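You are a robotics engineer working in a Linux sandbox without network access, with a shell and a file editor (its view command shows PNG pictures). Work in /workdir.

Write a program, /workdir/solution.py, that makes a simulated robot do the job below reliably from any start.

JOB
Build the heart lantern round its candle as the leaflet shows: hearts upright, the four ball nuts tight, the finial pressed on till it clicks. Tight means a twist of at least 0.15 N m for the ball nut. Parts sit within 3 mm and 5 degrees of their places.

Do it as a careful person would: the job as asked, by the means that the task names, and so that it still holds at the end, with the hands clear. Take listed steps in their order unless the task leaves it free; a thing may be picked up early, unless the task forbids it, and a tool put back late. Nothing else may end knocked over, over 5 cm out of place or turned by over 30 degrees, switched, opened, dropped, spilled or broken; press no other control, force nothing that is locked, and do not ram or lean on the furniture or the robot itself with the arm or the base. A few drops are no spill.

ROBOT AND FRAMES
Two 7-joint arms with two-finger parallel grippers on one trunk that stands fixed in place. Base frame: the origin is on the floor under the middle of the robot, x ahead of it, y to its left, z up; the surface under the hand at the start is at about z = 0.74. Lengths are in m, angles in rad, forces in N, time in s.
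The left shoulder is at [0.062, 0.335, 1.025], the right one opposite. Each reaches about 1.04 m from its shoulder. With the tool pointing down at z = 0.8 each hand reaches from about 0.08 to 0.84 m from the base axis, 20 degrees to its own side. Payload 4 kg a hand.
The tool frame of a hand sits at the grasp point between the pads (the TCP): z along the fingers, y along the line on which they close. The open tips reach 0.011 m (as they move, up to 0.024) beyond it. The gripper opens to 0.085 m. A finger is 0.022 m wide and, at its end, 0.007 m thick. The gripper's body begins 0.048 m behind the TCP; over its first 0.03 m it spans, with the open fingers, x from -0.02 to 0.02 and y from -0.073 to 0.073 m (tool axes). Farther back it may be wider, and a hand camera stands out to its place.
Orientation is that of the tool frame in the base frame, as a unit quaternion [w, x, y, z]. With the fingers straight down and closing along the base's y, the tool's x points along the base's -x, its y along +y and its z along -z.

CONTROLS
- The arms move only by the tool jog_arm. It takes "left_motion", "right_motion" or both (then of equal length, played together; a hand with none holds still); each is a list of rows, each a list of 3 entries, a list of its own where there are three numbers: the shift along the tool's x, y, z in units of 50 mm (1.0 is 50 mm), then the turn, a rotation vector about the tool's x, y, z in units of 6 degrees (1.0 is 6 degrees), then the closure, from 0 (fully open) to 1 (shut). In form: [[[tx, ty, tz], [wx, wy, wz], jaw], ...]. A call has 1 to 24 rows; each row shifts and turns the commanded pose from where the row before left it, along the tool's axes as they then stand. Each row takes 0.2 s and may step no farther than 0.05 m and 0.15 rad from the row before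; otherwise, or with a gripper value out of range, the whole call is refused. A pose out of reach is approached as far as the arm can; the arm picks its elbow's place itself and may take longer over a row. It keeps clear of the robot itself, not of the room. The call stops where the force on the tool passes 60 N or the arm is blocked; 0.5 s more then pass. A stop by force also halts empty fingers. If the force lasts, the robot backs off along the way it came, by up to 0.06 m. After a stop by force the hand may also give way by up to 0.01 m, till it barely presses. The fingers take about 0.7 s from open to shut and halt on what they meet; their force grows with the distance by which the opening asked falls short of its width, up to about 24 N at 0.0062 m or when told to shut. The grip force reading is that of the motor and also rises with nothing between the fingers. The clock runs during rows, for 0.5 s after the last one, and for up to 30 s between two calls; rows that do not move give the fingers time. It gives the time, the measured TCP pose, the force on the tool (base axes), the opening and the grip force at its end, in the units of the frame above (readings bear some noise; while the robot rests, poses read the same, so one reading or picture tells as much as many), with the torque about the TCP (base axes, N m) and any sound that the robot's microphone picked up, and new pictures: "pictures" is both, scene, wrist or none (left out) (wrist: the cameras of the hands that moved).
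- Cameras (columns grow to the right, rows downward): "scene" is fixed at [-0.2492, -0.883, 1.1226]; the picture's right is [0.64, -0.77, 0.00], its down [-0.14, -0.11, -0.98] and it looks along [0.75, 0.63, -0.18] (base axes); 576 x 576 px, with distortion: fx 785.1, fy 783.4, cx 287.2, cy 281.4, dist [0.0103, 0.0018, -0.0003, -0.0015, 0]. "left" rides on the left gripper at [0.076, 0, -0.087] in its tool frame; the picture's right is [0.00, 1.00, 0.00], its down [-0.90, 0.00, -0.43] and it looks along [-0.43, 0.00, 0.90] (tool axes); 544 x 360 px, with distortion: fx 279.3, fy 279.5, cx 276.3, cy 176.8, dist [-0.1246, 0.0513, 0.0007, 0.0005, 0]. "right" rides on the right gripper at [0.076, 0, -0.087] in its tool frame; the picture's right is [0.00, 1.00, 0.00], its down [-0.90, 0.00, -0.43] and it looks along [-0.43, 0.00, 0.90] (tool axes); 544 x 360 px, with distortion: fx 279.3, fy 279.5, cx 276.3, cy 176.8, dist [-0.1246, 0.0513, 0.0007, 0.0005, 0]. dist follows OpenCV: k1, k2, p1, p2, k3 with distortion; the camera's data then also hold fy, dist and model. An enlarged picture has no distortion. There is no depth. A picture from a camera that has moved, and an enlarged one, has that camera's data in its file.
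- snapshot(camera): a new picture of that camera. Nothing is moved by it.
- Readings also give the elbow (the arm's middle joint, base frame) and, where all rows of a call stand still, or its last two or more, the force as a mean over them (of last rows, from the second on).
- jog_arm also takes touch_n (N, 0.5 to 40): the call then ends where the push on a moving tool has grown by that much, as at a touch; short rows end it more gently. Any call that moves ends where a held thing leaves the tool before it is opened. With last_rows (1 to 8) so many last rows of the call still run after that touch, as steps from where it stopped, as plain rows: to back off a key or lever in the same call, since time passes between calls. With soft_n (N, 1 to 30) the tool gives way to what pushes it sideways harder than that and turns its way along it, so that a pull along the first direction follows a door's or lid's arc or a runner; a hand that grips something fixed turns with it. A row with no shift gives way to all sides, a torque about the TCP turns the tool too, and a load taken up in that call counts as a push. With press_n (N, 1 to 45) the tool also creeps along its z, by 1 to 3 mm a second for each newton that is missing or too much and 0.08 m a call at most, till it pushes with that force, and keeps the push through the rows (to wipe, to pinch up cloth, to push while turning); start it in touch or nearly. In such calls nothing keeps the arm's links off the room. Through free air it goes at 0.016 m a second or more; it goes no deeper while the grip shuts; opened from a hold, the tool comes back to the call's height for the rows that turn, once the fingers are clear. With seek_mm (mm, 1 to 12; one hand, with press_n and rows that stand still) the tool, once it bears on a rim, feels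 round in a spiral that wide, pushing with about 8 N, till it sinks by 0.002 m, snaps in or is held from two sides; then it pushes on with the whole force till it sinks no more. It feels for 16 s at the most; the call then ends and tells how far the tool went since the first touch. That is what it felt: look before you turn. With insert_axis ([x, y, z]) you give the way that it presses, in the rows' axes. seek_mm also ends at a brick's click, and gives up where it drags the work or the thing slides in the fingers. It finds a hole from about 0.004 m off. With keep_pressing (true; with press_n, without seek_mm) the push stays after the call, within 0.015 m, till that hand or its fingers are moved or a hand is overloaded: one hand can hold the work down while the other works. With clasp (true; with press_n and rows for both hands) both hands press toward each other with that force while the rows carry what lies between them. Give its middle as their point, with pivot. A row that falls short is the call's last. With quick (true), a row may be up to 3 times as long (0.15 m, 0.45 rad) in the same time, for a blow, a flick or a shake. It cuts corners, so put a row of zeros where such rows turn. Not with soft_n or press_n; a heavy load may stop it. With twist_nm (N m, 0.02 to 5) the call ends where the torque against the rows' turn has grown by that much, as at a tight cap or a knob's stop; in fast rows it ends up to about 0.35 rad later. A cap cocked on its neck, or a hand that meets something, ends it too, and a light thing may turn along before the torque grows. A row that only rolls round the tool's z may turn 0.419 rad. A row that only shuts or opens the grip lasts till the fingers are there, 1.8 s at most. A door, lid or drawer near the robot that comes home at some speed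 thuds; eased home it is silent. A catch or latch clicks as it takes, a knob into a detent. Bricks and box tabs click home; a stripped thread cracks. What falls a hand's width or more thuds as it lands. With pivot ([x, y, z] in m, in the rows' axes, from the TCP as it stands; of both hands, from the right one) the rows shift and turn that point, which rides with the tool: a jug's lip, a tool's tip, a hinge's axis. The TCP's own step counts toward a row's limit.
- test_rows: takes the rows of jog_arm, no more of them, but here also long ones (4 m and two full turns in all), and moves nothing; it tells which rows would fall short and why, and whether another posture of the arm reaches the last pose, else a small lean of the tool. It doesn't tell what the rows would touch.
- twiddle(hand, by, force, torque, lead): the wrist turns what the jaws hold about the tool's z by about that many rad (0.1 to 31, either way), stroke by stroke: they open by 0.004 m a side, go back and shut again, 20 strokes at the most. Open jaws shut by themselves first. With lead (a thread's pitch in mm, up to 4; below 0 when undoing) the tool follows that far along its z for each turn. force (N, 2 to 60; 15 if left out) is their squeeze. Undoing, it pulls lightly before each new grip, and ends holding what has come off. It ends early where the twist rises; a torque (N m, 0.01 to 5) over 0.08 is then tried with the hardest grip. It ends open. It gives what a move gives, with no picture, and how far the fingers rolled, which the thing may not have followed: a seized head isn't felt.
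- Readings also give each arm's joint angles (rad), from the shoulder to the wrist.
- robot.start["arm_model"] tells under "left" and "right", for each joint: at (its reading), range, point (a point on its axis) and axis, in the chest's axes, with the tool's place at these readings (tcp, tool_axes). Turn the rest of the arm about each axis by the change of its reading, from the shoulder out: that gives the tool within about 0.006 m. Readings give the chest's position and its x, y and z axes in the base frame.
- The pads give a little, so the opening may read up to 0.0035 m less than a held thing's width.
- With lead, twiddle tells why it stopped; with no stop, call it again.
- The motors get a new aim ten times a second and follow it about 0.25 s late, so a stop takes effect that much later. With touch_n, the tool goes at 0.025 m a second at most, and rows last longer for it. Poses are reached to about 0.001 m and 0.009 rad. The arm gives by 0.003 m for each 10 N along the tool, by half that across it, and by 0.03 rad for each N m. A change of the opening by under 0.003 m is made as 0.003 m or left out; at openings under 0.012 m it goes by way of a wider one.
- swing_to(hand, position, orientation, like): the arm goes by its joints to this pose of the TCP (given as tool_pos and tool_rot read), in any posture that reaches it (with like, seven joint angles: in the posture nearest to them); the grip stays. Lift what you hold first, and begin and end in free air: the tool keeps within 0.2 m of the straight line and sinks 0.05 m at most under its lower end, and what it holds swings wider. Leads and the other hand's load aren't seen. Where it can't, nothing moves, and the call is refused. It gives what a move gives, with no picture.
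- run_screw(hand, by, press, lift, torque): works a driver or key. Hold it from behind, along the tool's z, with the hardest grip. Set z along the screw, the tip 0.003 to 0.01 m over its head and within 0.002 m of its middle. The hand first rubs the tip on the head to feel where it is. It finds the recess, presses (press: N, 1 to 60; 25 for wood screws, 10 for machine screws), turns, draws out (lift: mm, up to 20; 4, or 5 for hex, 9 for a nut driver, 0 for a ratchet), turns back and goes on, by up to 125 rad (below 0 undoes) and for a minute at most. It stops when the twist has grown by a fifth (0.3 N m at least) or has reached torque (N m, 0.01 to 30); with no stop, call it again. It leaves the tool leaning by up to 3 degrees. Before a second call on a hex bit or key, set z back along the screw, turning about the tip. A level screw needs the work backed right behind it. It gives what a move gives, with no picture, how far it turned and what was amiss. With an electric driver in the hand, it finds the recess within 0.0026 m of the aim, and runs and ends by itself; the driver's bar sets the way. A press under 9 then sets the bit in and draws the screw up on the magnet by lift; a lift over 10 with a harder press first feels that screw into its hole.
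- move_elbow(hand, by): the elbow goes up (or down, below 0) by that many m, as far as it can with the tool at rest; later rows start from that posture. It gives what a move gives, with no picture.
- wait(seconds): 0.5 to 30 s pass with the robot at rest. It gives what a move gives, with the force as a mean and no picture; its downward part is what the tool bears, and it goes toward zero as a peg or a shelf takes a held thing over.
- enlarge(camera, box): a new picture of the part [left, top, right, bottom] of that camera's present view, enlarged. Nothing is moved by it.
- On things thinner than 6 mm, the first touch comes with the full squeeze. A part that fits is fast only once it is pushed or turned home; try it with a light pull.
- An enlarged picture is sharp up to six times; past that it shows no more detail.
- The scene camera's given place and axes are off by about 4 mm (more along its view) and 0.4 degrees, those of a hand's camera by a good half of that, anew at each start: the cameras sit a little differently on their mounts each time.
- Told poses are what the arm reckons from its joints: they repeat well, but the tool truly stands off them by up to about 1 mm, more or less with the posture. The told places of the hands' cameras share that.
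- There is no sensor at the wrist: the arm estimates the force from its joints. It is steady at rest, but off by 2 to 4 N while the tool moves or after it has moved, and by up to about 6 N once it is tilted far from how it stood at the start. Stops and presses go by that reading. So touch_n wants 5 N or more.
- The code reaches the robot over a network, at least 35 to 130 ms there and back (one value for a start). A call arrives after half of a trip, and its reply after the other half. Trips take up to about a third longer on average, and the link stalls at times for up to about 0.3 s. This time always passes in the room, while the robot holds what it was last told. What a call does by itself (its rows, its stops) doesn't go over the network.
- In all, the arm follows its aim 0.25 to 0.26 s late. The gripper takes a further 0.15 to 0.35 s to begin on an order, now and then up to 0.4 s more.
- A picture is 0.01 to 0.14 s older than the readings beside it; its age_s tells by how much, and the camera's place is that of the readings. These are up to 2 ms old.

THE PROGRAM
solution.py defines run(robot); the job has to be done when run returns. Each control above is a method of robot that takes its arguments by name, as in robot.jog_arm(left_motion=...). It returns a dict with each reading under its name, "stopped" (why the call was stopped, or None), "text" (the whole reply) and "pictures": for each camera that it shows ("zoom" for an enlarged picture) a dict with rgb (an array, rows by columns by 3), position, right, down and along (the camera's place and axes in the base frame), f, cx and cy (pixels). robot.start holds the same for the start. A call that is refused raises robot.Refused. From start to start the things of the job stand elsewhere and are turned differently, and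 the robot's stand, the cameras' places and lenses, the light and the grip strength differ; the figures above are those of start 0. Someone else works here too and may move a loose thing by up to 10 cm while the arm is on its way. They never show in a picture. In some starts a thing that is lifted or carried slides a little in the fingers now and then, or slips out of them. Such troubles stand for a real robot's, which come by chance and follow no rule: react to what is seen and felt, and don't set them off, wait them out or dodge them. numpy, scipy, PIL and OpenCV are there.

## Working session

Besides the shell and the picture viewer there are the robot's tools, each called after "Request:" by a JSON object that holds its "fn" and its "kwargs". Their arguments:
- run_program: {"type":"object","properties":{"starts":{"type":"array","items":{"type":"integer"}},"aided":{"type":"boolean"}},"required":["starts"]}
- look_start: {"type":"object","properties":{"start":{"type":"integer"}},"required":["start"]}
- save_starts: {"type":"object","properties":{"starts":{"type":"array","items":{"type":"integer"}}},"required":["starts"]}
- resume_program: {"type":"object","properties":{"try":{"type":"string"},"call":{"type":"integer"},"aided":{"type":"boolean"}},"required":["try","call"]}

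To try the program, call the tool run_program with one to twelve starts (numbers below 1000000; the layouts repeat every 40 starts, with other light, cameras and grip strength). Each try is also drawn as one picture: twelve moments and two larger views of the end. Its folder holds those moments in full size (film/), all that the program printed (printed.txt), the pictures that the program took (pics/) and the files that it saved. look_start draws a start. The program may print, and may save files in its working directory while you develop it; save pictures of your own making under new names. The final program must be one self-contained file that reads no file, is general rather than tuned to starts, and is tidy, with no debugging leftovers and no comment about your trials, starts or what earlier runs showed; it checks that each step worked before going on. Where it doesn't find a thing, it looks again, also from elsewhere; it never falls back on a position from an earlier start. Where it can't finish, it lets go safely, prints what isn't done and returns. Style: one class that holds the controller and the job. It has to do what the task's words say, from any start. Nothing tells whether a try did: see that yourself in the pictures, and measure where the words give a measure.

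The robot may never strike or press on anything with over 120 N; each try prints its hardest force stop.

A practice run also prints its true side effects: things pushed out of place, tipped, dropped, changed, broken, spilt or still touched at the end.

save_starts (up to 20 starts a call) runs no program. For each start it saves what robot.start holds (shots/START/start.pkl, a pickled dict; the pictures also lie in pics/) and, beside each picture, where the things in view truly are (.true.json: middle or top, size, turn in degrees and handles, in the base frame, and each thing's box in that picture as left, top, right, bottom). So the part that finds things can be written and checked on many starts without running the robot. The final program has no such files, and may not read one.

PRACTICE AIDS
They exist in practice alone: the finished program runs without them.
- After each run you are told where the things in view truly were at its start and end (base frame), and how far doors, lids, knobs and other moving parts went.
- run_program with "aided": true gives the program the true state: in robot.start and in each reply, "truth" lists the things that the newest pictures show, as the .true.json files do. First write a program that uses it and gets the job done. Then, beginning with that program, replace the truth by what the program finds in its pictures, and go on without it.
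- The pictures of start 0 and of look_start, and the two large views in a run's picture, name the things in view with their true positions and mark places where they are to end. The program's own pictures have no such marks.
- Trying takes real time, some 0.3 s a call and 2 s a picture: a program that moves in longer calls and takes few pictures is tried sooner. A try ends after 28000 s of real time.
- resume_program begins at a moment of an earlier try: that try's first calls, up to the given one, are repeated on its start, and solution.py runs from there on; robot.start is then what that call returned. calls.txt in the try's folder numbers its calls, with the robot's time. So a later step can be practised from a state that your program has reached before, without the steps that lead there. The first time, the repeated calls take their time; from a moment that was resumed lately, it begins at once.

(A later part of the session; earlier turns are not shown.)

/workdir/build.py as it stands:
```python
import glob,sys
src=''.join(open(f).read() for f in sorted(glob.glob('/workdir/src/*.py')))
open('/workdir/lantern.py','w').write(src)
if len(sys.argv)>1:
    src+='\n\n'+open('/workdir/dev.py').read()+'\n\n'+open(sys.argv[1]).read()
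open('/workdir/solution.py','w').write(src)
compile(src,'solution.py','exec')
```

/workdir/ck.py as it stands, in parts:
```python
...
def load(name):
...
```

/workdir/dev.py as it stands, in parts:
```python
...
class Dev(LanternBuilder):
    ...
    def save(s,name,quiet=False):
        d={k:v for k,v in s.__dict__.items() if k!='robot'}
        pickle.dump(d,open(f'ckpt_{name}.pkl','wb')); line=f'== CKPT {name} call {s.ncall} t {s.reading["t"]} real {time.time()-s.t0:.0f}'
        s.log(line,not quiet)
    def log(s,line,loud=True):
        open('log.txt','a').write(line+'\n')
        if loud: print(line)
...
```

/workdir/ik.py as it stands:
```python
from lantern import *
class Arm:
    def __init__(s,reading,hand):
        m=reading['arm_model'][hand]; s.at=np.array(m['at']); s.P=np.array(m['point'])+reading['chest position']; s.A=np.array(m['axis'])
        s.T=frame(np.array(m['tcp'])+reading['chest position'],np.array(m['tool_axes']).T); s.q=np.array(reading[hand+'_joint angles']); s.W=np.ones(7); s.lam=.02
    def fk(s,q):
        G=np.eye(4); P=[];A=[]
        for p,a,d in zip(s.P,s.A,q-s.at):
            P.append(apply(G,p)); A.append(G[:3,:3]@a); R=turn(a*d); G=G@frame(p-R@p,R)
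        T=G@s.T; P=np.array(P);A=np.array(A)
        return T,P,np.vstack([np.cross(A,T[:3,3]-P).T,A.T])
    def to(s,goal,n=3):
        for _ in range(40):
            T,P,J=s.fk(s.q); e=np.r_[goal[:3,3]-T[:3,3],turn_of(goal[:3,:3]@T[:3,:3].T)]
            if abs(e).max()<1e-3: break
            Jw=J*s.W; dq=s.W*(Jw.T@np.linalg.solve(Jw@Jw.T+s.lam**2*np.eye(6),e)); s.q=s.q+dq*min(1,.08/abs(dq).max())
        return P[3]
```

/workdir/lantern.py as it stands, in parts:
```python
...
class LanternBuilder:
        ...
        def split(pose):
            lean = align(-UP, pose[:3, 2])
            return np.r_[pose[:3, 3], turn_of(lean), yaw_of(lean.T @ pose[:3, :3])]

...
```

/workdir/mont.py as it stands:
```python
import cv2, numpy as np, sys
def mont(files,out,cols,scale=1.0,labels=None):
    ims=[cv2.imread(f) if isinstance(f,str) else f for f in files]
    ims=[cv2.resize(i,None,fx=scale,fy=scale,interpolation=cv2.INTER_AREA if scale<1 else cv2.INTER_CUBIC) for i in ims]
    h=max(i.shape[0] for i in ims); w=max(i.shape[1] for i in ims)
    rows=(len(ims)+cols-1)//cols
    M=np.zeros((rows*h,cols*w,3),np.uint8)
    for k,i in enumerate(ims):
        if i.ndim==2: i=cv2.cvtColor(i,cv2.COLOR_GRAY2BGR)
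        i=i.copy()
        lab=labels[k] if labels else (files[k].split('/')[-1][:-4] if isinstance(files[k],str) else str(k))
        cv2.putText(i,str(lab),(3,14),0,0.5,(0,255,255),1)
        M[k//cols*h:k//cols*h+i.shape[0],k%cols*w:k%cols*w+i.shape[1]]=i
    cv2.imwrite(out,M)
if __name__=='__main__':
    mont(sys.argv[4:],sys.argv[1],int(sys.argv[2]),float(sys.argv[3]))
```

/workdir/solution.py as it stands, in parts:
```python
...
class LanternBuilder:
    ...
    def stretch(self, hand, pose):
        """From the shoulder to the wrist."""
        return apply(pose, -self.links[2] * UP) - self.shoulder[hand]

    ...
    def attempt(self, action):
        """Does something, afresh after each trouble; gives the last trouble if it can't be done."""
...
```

View /workdir/runs/043_start24/film.png

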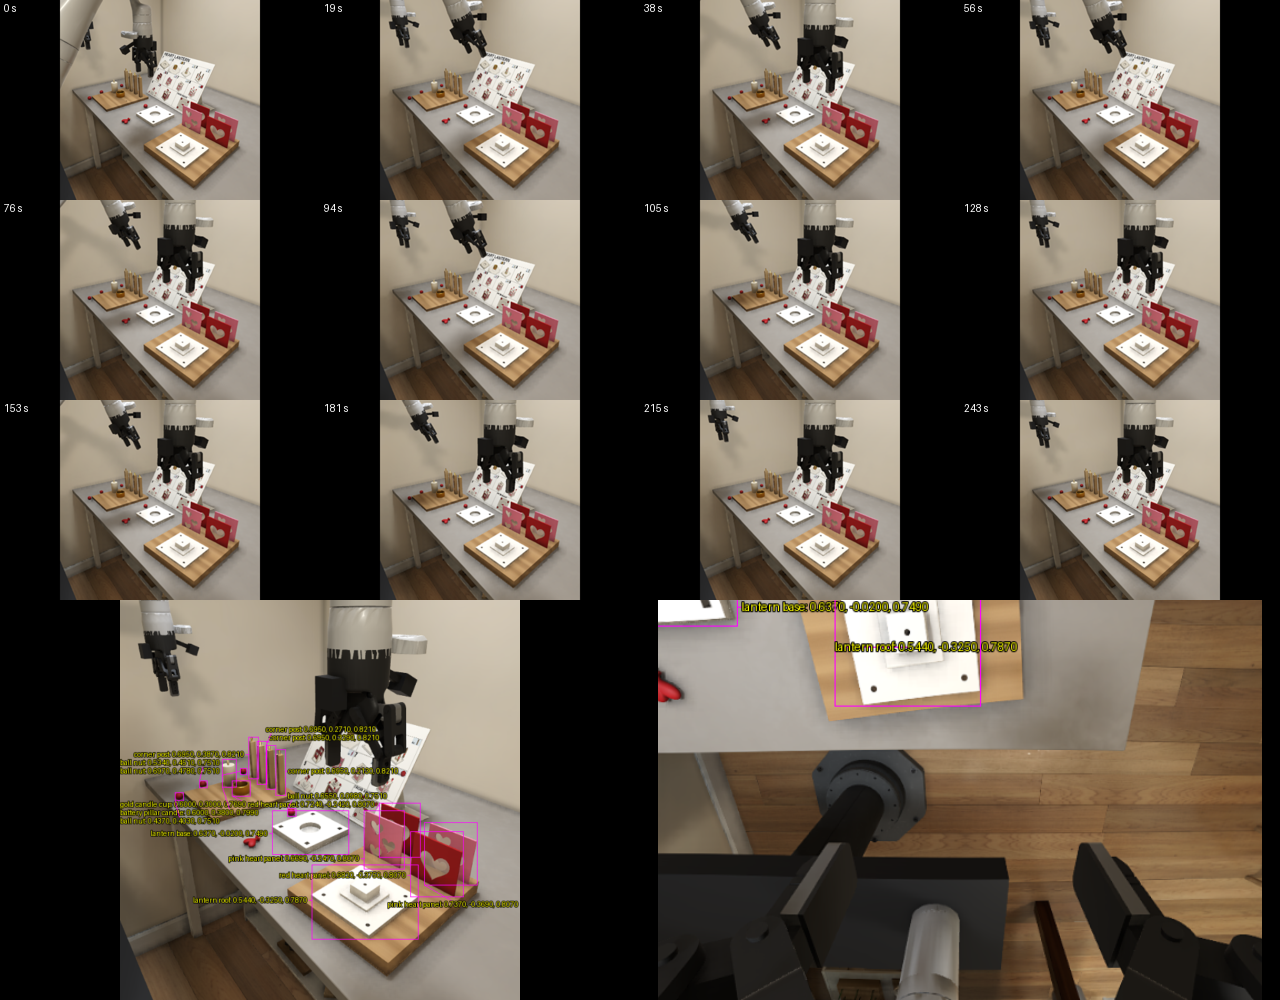

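View /workdir/runs/043_start25/film.png

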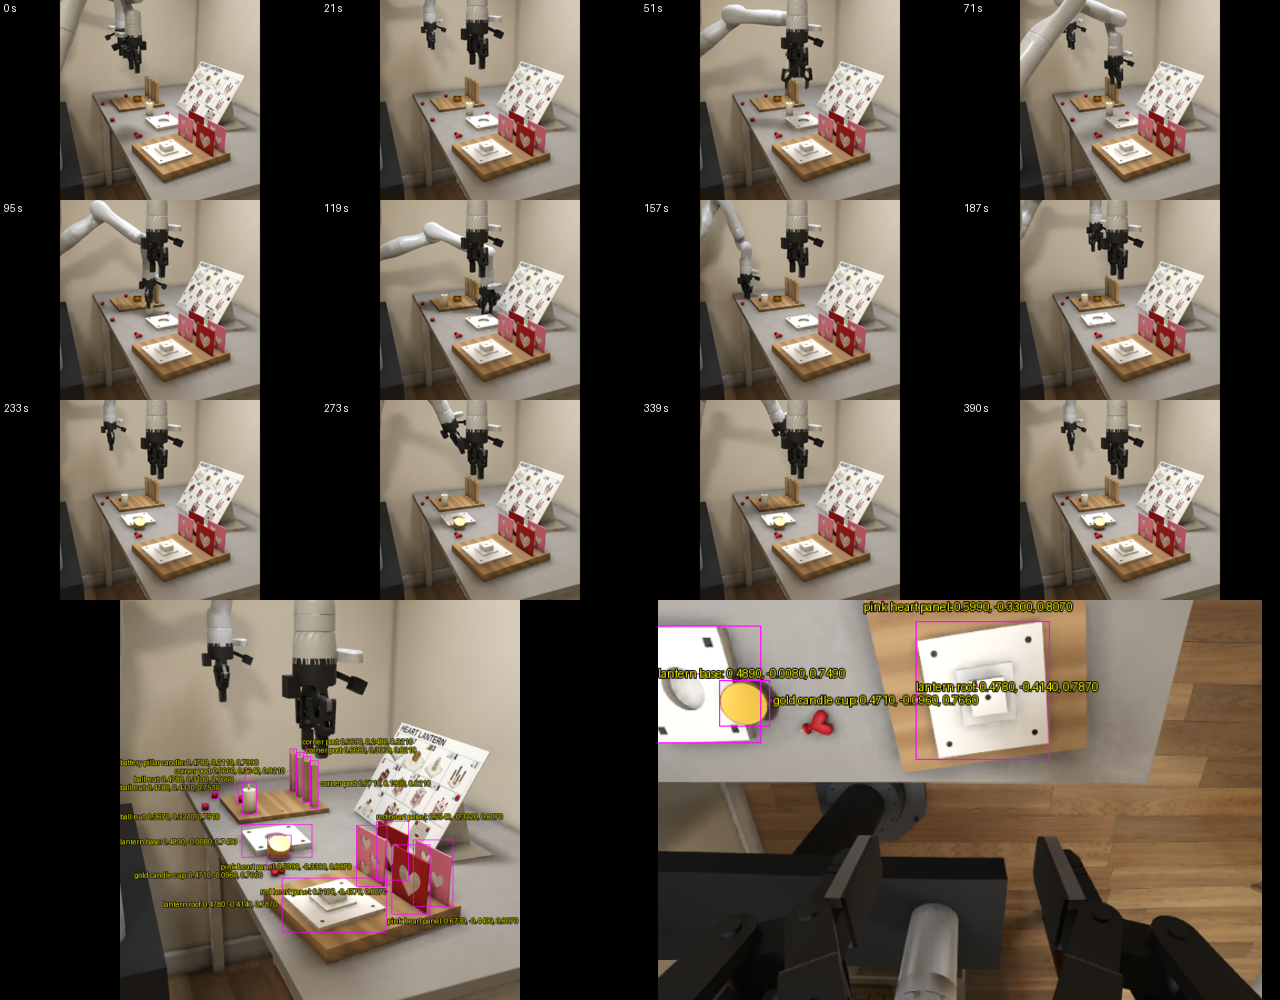

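View /workdir/runs/043_start28/film.png

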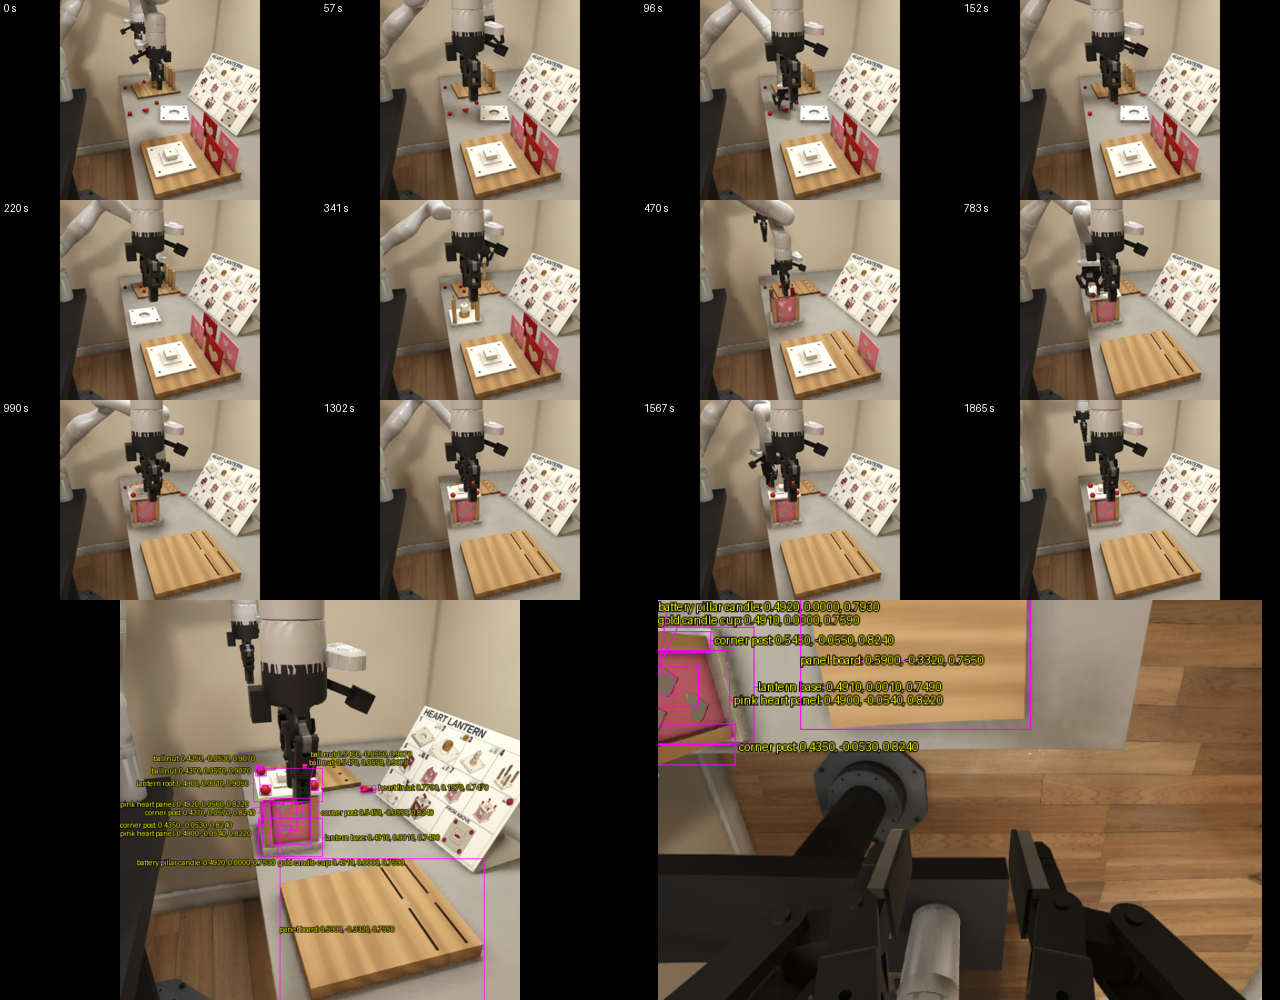

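View /workdir/runs/043_start29/film.png

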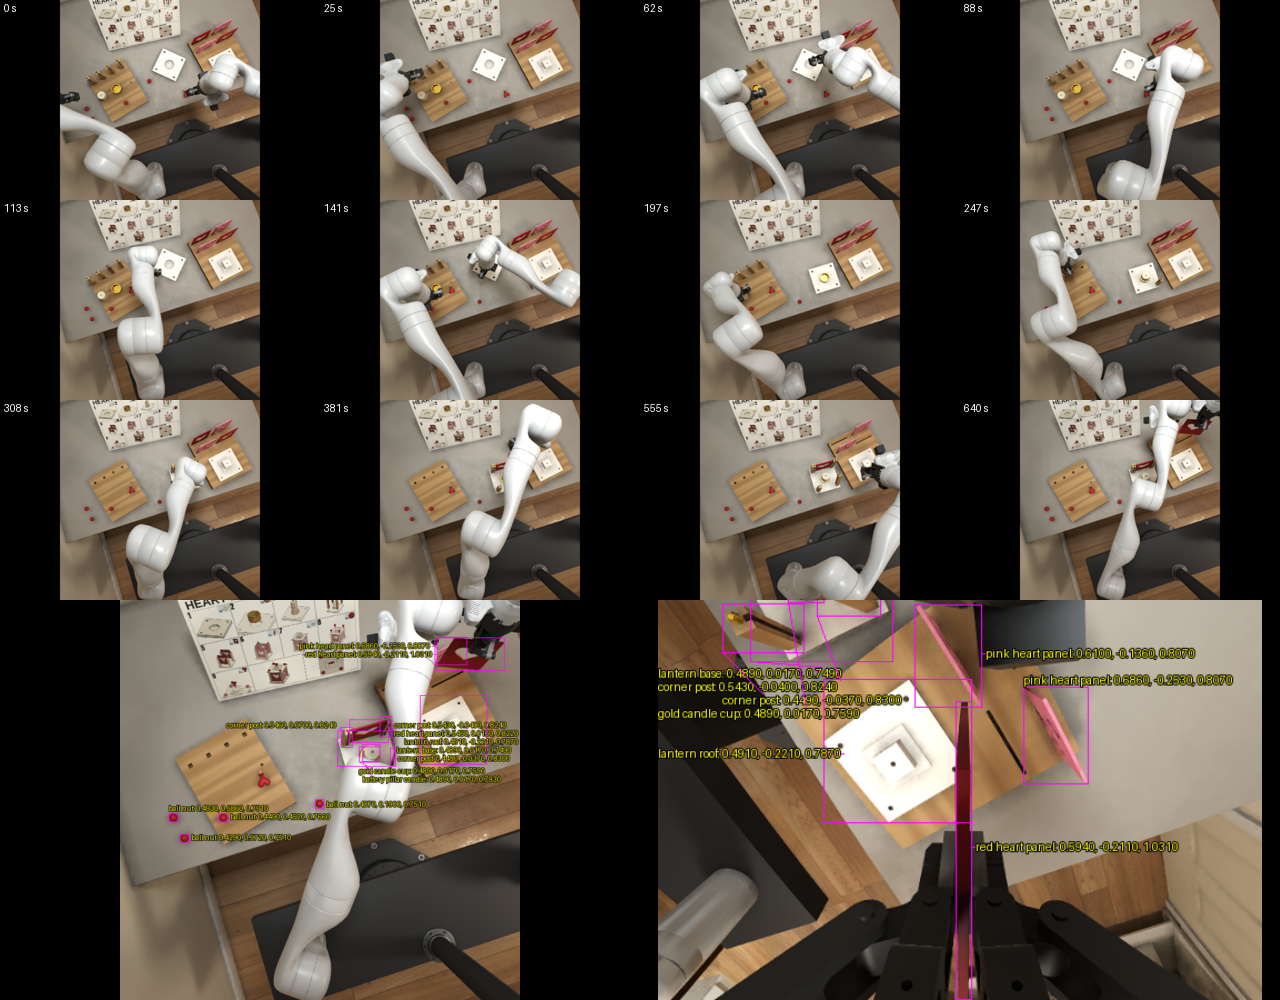

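```bash
cd /workdir && ls runs/043_start29/pics | grep png | tr '\n' ' '; ls runs/043_start29/film; sed -n 95,260p runs/043_start29/calls.txt | awk '{printf "%s:%s:%s  ",$1,$2,substr($4,1,4)}'
```

```text
000_left.png 000_right.png 000_scene.png 009_right.png 013_right.png 019_left.png 022_left.png 026_left.png 030_zoom.png 035_zoom.png 039_zoom.png 042_zoom.png 049_zoom.png 053_zoom.png 056_zoom.png 060_zoom.png 067_zoom.png 085_zoom.png 104_zoom.png 112_zoom.png 118_zoom.png 127_zoom.png 128_zoom.png 134_zoom.png 135_zoom.png 137_zoom.png 145_zoom.png 154_zoom.png 155_zoom.png 164_zoom.png 173_zoom.png 174_zoom.png 181_zoom.png 190_zoom.png 191_zoom.png 193_zoom.png 201_zoom.png 210_zoom.png 211_zoom.png 219_zoom.png 229_zoom.png 230_zoom.png 232_zoom.png 243_zoom.png 251_zoom.png 252_zoom.png 253_zoom.png 255_zoom.png 257_right.png 259_zoom.png 268_zoom.png 275_zoom.png 276_zoom.png 277_zoom.png 283_zoom.png 286_zoom.png 289_zoom.png 292_zoom.png 296_zoom.png 299_zoom.png 302_zoom.png 305_zoom.png 308_zoom.png 312_zoom.png 315_zoom.png 318_zoom.png 321_zoom.png 324_zoom.png 328_zoom.png 331_zoom.png 334_zoom.png 337_zoom.png 341_zoom.png 344_zoom.png 348_zoom.png 351_zoom.png 354_zoom.png 358_zoom.png 361_zoom.png 364_zoom.png 367_zoom.png 373_zoom.png 376_zoom.png 379_zoom.png 382_zoom.png 385_zoom.png 389_zoom.png 392_zoom.png 395_zoom.png 398_zoom.png 402_zoom.png 405_zoom.png 408_zoom.png 00_0s.png
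01_25s.png
02_62s.png
03_88s.png
04_113s.png
05_141s.png
06_197s.png
07_247s.png
08_308s.png
09_381s.png
10_555s.png
11_640s.png
95:163.4:jog_  96:165.2:jog_  97:167.0:jog_  98:168.2:jog_  99:169.8:jog_  100:172.7:jog_  101:174.7:jog_  102:174.8:enla  103:175.2:enla  104:176.6:jog_  105:178.0:jog_  106:179.2:jog_  107:180.2:jog_  108:180.3:enla  109:180.7:enla  110:182.4:jog_  111:182.5:enla  112:183.9:jog_  113:185.7:jog_  114:186.9:jog_  115:188.2:jog_  116:189.5:jog_  117:192.9:jog_  118:192.9:enla  119:194.0:jog_  120:196.8:jog_  121:198.7:jog_  122:199.8:jog_  123:201.4:jog_  124:204.6:jog_  125:206.4:jog_  126:206.4:enla  127:206.8:enla  128:208.2:jog_  129:210.7:jog_  130:212.0:jog_  131:213.3:jog_  132:214.8:jog_  133:219.5:jog_  134:219.6:enla  135:220.8:jog_  136:223.1:jog_  137:224.3:jog_  138:225.5:jog_  139:227.1:jog_  140:230.7:jog_  141:232.7:jog_  142:232.8:enla  143:233.2:enla  144:234.4:jog_  145:236.0:jog_  146:237.6:jog_  147:238.9:jog_  148:239.9:jog_  149:243.1:jog_  150:243.2:enla  151:244.4:jog_  152:246.8:jog_  153:248.1:jog_  154:249.3:jog_  155:250.9:jog_  156:254.0:jog_  157:256.0:jog_  158:256.1:enla  159:256.4:enla  160:257.7:jog_  161:257.7:enla  162:259.1:jog_  163:260.6:jog_  164:262.4:jog_  165:263.8:jog_  166:264.8:jog_  167:268.1:jog_  168:268.2:enla  169:269.4:jog_  170:271.7:jog_  171:272.9:jog_  172:274.1:jog_  173:275.6:jog_  174:278.6:jog_  175:280.6:jog_  176:280.7:enla  177:281.0:enla  178:282.3:jog_  179:283.9:jog_  180:285.5:jog_  181:286.9:jog_  182:287.8:jog_  183:291.4:jog_  184:291.5:enla  185:292.6:jog_  186:295.0:jog_  187:296.4:jog_  188:297.5:jog_  189:299.1:jog_  190:304.5:jog_  191:305.9:jog_  192:307.9:jog_  193:307.9:enla  194:308.3:enla  195:309.8:jog_  196:309.9:enla  197:311.2:jog_  198:312.9:jog_  199:314.9:jog_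  200:316.3:jog_  201:318.1:jog_  202:321.5:jog_  203:324.5:jog_  204:326.6:jog_  205:327.7:move  206:327.8:enla  207:329.0:jog_  208:331.4:jog_  209:332.7:jog_  210:334.5:jog_  211:336.3:jog_  212:341.7:jog_  213:341.7:enla  214:342.1:enla  215:342.4:enla  216:344.1:jog_  217:344.2:enla  218:346.5:jog_  219:346.6:snap  220:347.7:jog_  221:347.8:enla  222:353.8:jog_  223:355.3:jog_  224:356.4:jog_  225:357.8:jog_  226:358.8:jog_  227:360.8:jog_  228:362.0:jog_  229:362.0:enla  230:363.3:jog_  231:365.6:jog_  232:366.8:jog_  233:368.6:jog_  234:370.4:jog_  235:372.8:jog_  236:372.8:enla  237:373.3:enla  238:373.6:enla  239:374.9:jog_  240:378.3:jog_  241:381.2:jog_  242:383.2:jog_  243:383.2:enla  244:386.2:jog_  245:387.4:jog_  246:387.5:enla  247:388.5:jog_  248:391.4:jog_  249:391.5:enla  250:393.8:jog_  251:398.7:jog_  252:398.8:enla  253:399.8:jog_  254:402.8:jog_  255:402.8:enla  256:403.8:jog_  257:406.6:jog_  258:406.6:enla  259:409.1:jog_  260:412.7:jog_  
```

```bash
cd /workdir/runs/043_start29/pics && python3 ../../../mont.py ../../../v/a.png 4 0.7 145_zoom.png 154_zoom.png 155_zoom.png 173_zoom.png 190_zoom.png 210_zoom.png 229_zoom.png 251_zoom.png 252_zoom.png 253_zoom.png 255_zoom.png 257_right.png 259_zoom.png 268_zoom.png 275_zoom.png 276_zoom.png 277_zoom.png 283_zoom.png 286_zoom.png 289_zoom.png
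```

```text
(no output)
```

View /workdir/v/a.png

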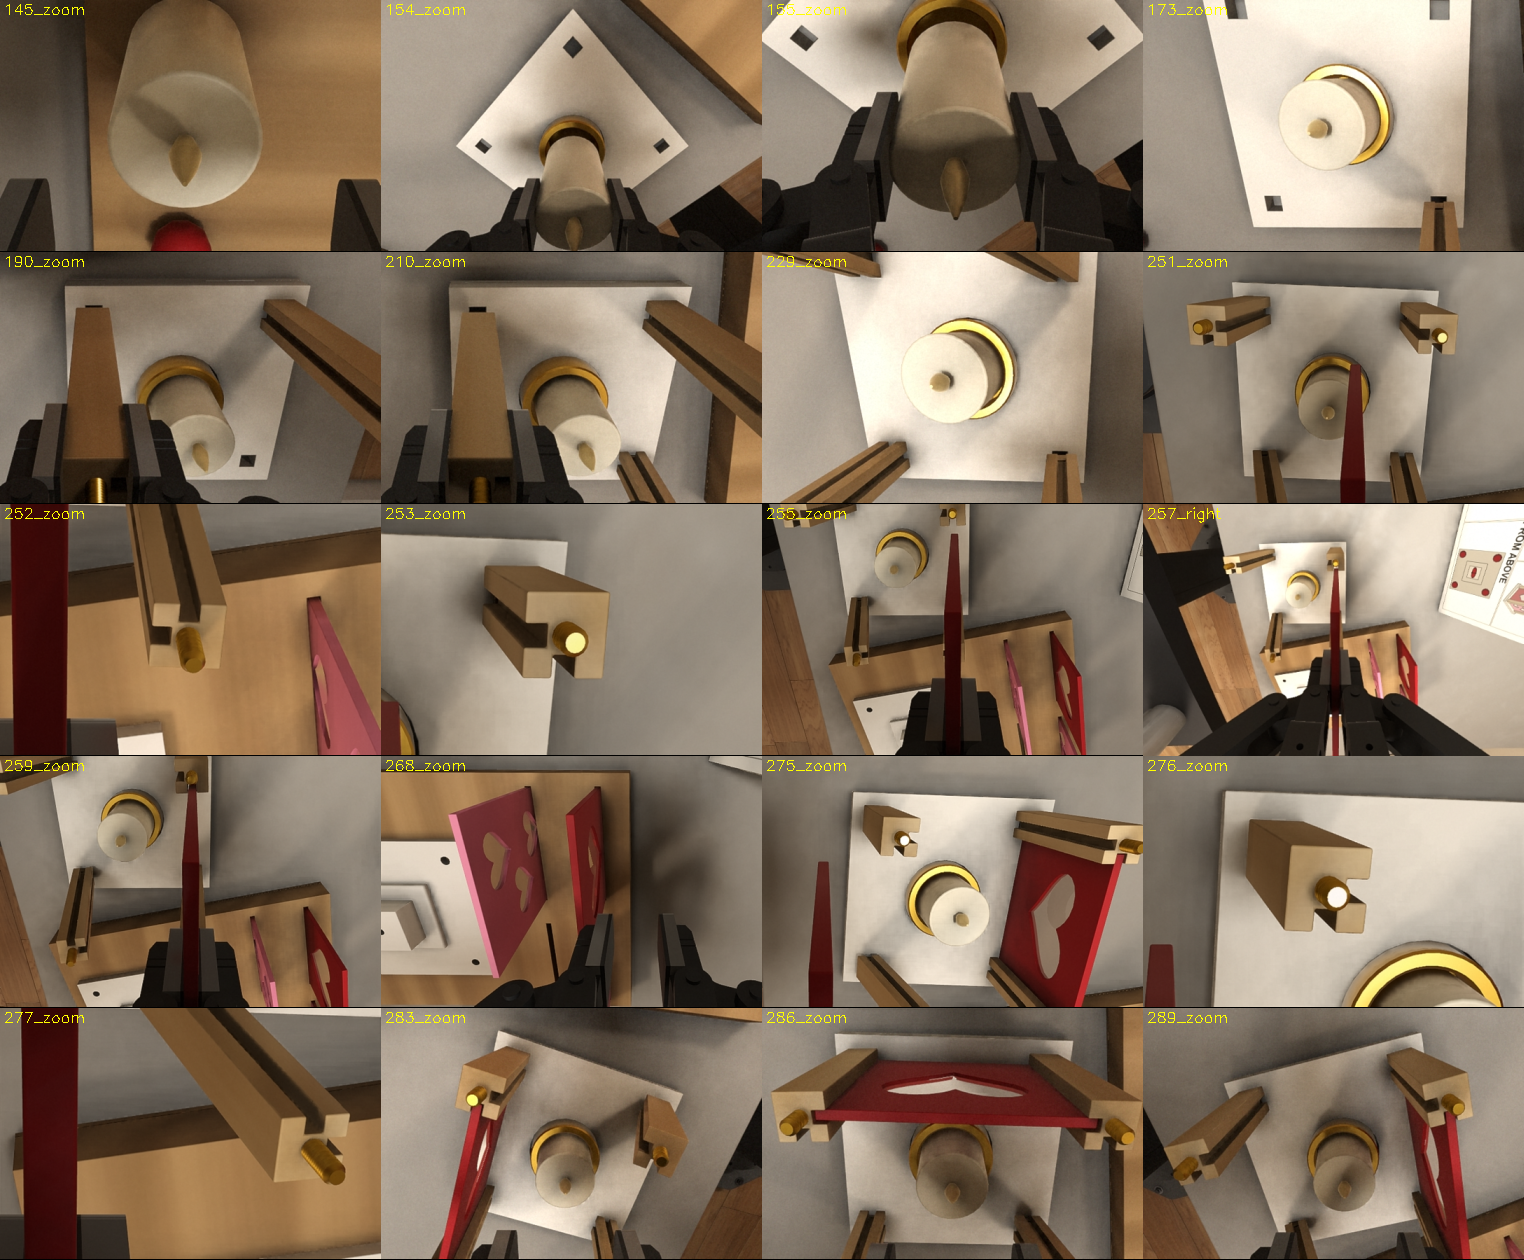

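```bash
cd /workdir/runs/043_start29/pics && python3 ../../../mont.py ../../../v/a.png 3 1.0 251_zoom.png 259_zoom.png 275_zoom.png 277_zoom.png 292_zoom.png 296_zoom.png 299_zoom.png 302_zoom.png 305_zoom.png 308_zoom.png 312_zoom.png 408_zoom.png; cd /workdir; python3 - <<'EOF'
import json,glob,numpy as np
for f in sorted(glob.glob('runs/043_start29/pics/*.json')):
    n=int(f.split('/')[-1][:3])
    if 240<n<320:
        d=json.load(open(f)); print(n,np.round(np.array(d['position'])*1e3),np.round(d['along'],2),round(d['f']))
EOF
cat runs/043_start29/pics/277_zoom.json
```

```text
243 [ 614. -340. 1004.] [-0.08  0.42 -0.9 ] 407
251 [ 509.   92. 1139.] [-0.   -0.44 -0.9 ] 714
252 [ 509.   92. 1139.] [-0.   -0.44 -0.9 ] 1649
253 [ 509.   92. 1140.] [-0.   -0.44 -0.9 ] 1549
255 [ 547.   91. 1141.] [-0.01 -0.43 -0.9 ] 493
257 [ 547.   92. 1094.] [-0.01 -0.43 -0.9 ] 279
259 [ 547.   92. 1080.] [-0.01 -0.43 -0.9 ] 494
268 [ 683.  -46. 1004.] [ 0.07 -0.42 -0.9 ] 409
275 [ 399.   96. 1142.] [ 0.   -0.43 -0.9 ] 710
276 [ 400.   96. 1142.] [ 0.   -0.43 -0.9 ] 1556
277 [ 400.   96. 1142.] [ 0.   -0.43 -0.9 ] 1651
283 [ 518.  -73. 1038.] [-0.12  0.41 -0.9 ] 525
286 [ 586.   17. 1036.] [-0.43  0.   -0.9 ] 630
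289 [ 516.  110. 1036.] [-0.11 -0.42 -0.9 ] 541
292 [ 459. -127. 1099.] [-0.11  0.41 -0.9 ] 1200
296 [ 529.  -34. 1098.] [-0.43 -0.   -0.9 ] 1209
299 [ 459.   57. 1098.] [-0.12 -0.42 -0.9 ] 1206
302 [ 450. -156. 1220.] [ 0.  0. -1.] 411
305 [ 450.  -35. 1220.] [ 0.  0. -1.] 428
308 [ 450.   85. 1221.] [ 0.  0. -1.] 416
312 [ 586.  -72. 1063.] [-0.11  0.42 -0.9 ] 800
315 [ 656.   21. 1063.] [-0.43 -0.   -0.9 ] 911
318 [ 586.  112. 1063.] [-0.12 -0.41 -0.9 ] 533
{"position": [0.3998, 0.096, 1.1415], "right": [1.0, 0.0004, 0.0016], "down": [-0.0003, -0.9033, 0.4291], "along": [0.0017, -0.4291, -0.9033], "f": 1651.2, "cx": 82.0, "cy": 112.4, "age_s": 0.035}
```

View /workdir/v/a.png

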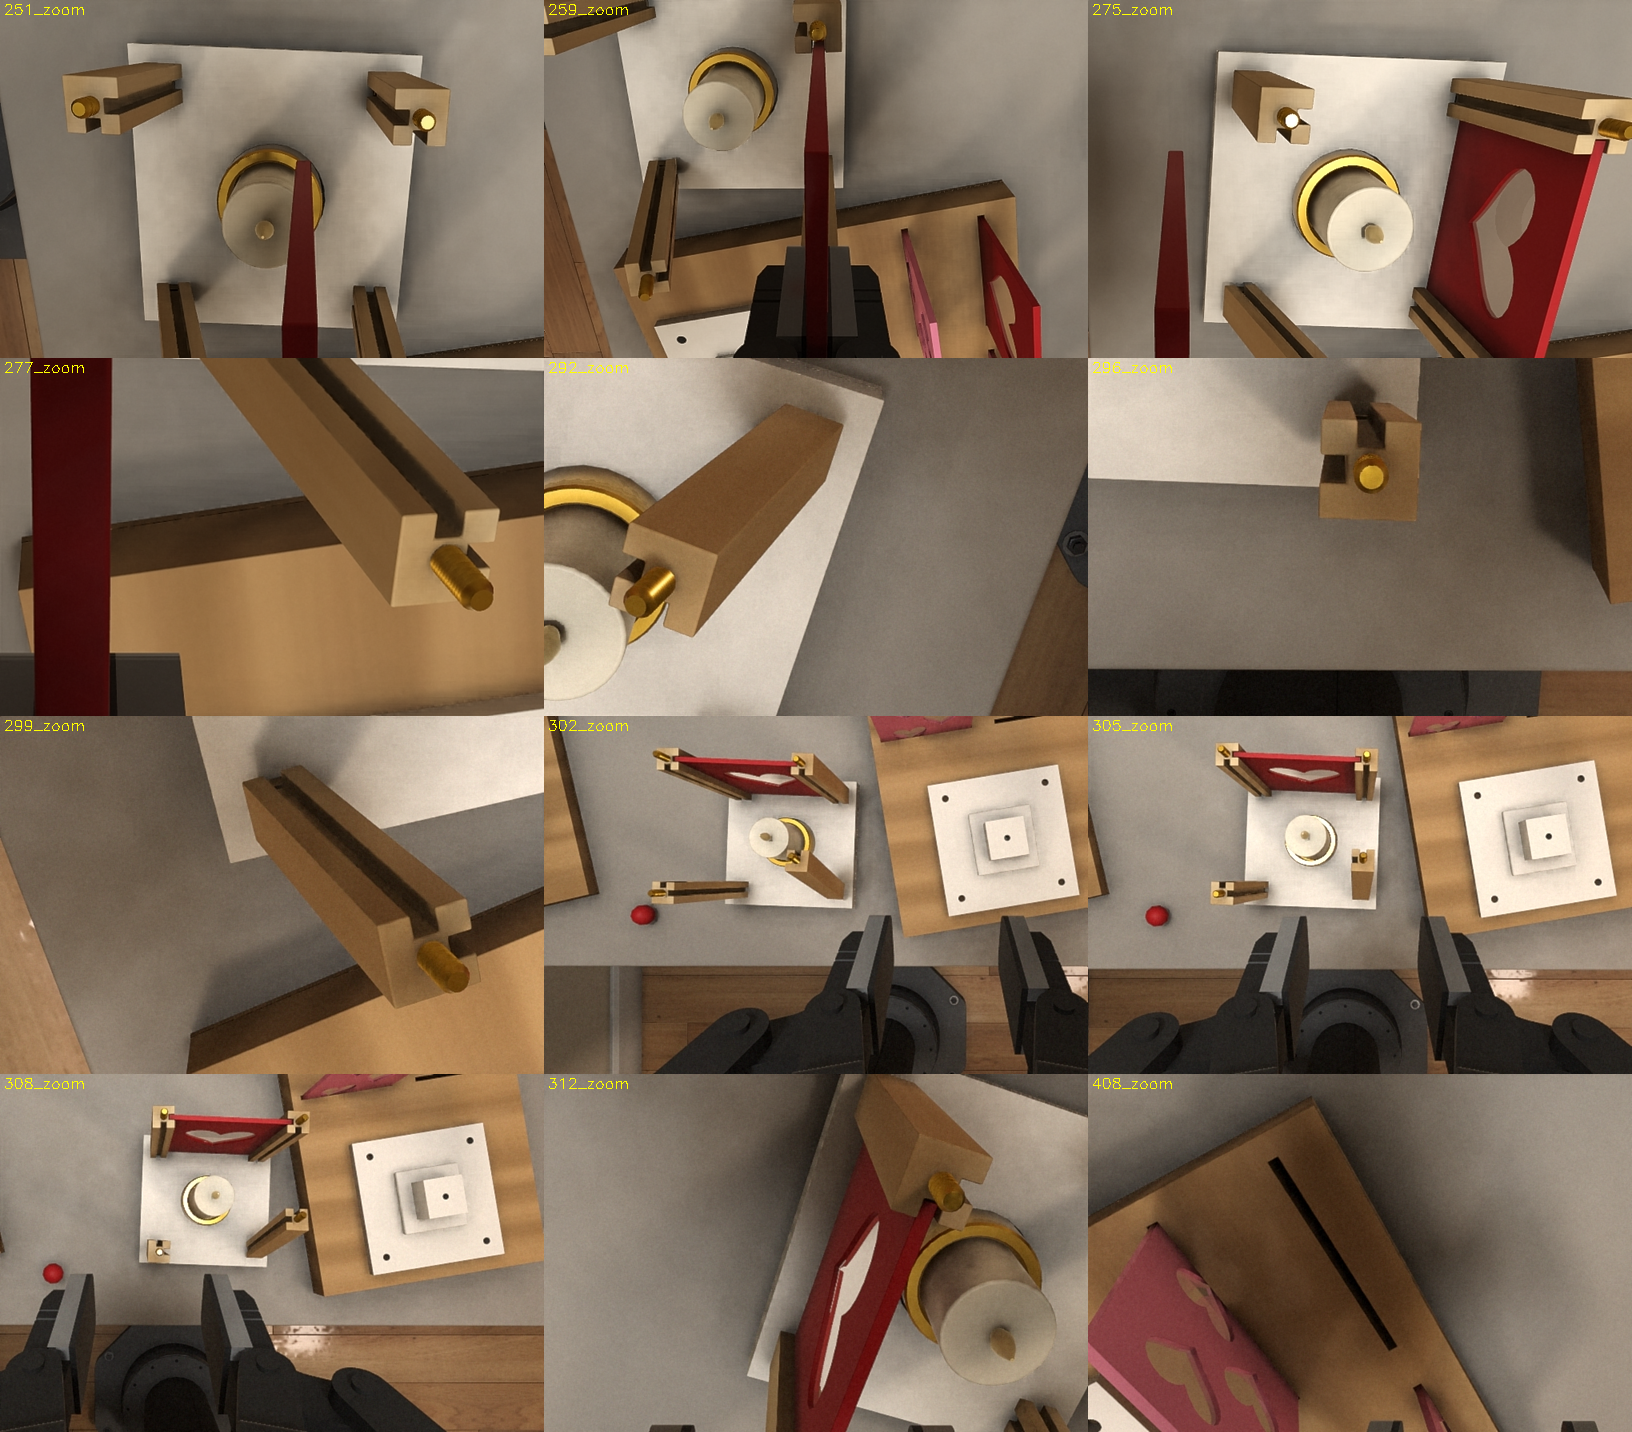

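```bash
cd /workdir && cp solution.py final_043.py && grep -h "TROUBLE.*slipped" runs/0[234]*/log.txt | sed 's/.*the \(.*\) slipped.*/\1/' | sort | uniq -c; cat mock2.py ck.py | head -120; cat > x_w.py <<'EOF'
class Watch(Dev):
    watch=False; last=None
    def call(s,control,**a):
        r=Dev.call(s,control,**a)
        if control=='swing_to': s.log(f"    SWING like {np.round(a['like'],2)} got {r['left_joint angles']} elbow {r['left_elbow']} wall {s.wall:.3f}",False)
        if s.watch and control=='jog_arm' and s.step.startswith('red panel'):
            t=s.robot.snapshot(camera='scene'); s.npic+=1; s.ncall+=1
            now=sorted(tuple(np.round(np.array(x['centre'])*1e3).tolist()) for x in t.get('truth',[]) if 'corner post' in x['name'])
            if now!=s.last: s.log(f'    POSTS #{s.ncall} {now}',False)
            s.last=now
        return r
def run(robot):
    s=Watch(robot); s.verbose=False; s.maxt=700; s.maxtr=3
    y=[x['centre'] for x in robot.start['truth'] if 'lantern base' in x['name']][0]
    s.watch=y[1]>0.05
    if stretch(s,'finding the parts','red panel 2' if s.watch else 'the cup'): print('DONE')
    s.attempt(s.withdraw); s.save('end')
EOF
python3 build.py x_w.py
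```

```text
      2 cup
      1 finial
      6 nut
      6 pink panel
     11 post
      3 red panel
"""whole job with the arm's least-motion IK; reports how near the left elbow comes to the wall"""
import glob,os,io,contextlib
from mock import *
from ik import Arm
class Mock2(Mock):
    def __init__(s,name):
        s.arm=None; Mock.__init__(s,name); r=ck.load(name).reading; s.arm={h:Arm(r,h) for h in HANDS}; s.low=[]; s.swings=[]; s.inward=[]; s.calls=0
        for h in HANDS: s.sync(h)
    def sync(s,h):
        Mock.sync(s,h)
        if s.arm: a=s.arm[h]; s.reading[h+'_joint angles']=a.q.copy(); s.reading[h+'_elbow']=a.fk(a.q)[1][3]
    def call(s,control,**a):
        s.calls+=1
        if control=='swing_to':
            arm=s.arm['left']; q0=arm.q.copy(); arm.q=np.array(a['like']); arm.to(s.P['left']); T=arm.fk((q0+arm.q)/2)[0]; s.swings.append(gap(T,s.P['left']))
            s.sync('left'); return {'stopped':None}
        if control=='move_elbow':
            arm=s.arm[a['hand']]; went=0
            while went<.45:
                T,P,J=arm.fk(arm.q); n=np.linalg.svd(J)[2][-1]; n=n/abs(n).max()*.05; q=arm.q.copy()
                dz=arm.fk(q+n)[1][3][2]-P[3][2]
                if abs(dz)<.002: break
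                arm.q=q+n*np.sign(dz); arm.to(s.P[a['hand']]); went+=.05
            s.sync(a['hand']); return {'stopped':None}
        for h in HANDS:
            P=s.P[h]
            for t,w,j in a.get(h+'_motion',[]):
                P=P@frame(np.array(t)*.05,turn(np.array(w)*6*DEG)); e=s.arm[h].to(P)
                if h=='left': s.inward.append((e[2],s.arm[h].q[2],abs(s.arm[h].q[6]),-abs(s.arm[h].q[5]),abs(s.arm[h].q[5])))
                if h=='left': s.low.append((s.wall-e[1],s.step,brief(P),s.arm[h].q.round(1),[f.name for f in traceback.extract_stack()][-7:-2] if s.wall-e[1]<.11 else ''))
        return Mock.call(s,control,**a)
    def recover(s,t): t.lost=False
    def find_grooves(s,hand,side,seat):
        goal=s.one('base').pose@seat; s.carry(hand,goal@frame([0,0,.182])); return goal
def latest(k,name):
    for d in sorted(glob.glob('runs/03[4-8]_start*'),reverse=True):
        if int(d.split('start')[1])%40==k and os.path.exists(f'{d}/ckpt_{name}.pkl'): return d[5:]+'/'+name
if __name__=='__main__':
    first=sys.argv[1]
    for k in map(int,sys.argv[2:]):
        np.random.seed(k); name=latest(k,first)
        if not name: continue
        s=Mock2(name); s.tilts=[120,130,160,115]; out='ok'; s.done=list(ck.load(name).done)
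        with contextlib.redirect_stdout(io.StringIO()):
            try:
                while s.steps(): s.advance()
            except Trouble as e: out=f'{s.step}: {e}'
        low={}
        for m in s.low: low[m[1]]=min(low.get(m[1],m),m,key=lambda m:m[0])
        print(k,'wall %.3f'%s.wall,out,'calls',s.calls,'least %.3f'%min(m[0] for m in s.low),'swings',len(s.swings),np.max(s.swings+[(0,0)],0),'low z %.2f'%np.min(s.inward,0)[0],np.max(s.inward,0)[1:],flush=True)
        for m in low.values():
            if m[0]<.09: print('     %.3f'%m[0],*m[1:],flush=True)
import pickle
from lantern import *
np.set_printoptions(suppress=True,precision=3,linewidth=200)
def load(name):
    s=LanternBuilder.__new__(LanternBuilder); s.__dict__.update(pickle.load(open('/workdir/runs/%s/ckpt_%s.pkl'%tuple(name.split('/')),'rb')))
    s.chest=frame(s.reading["chest position"],np.array(s.reading["chest axes"]).T)
    s.wall=s.fixtures[1][0][1,3]
    s.__dict__.setdefault("shunned",[]); s.__dict__.setdefault("sounds","")
    for t in s.things:
        t.__dict__.setdefault("lost",False)
        if not hasattr(t,'on'): t.on=s.one('base') if t.built else None
    return s
```

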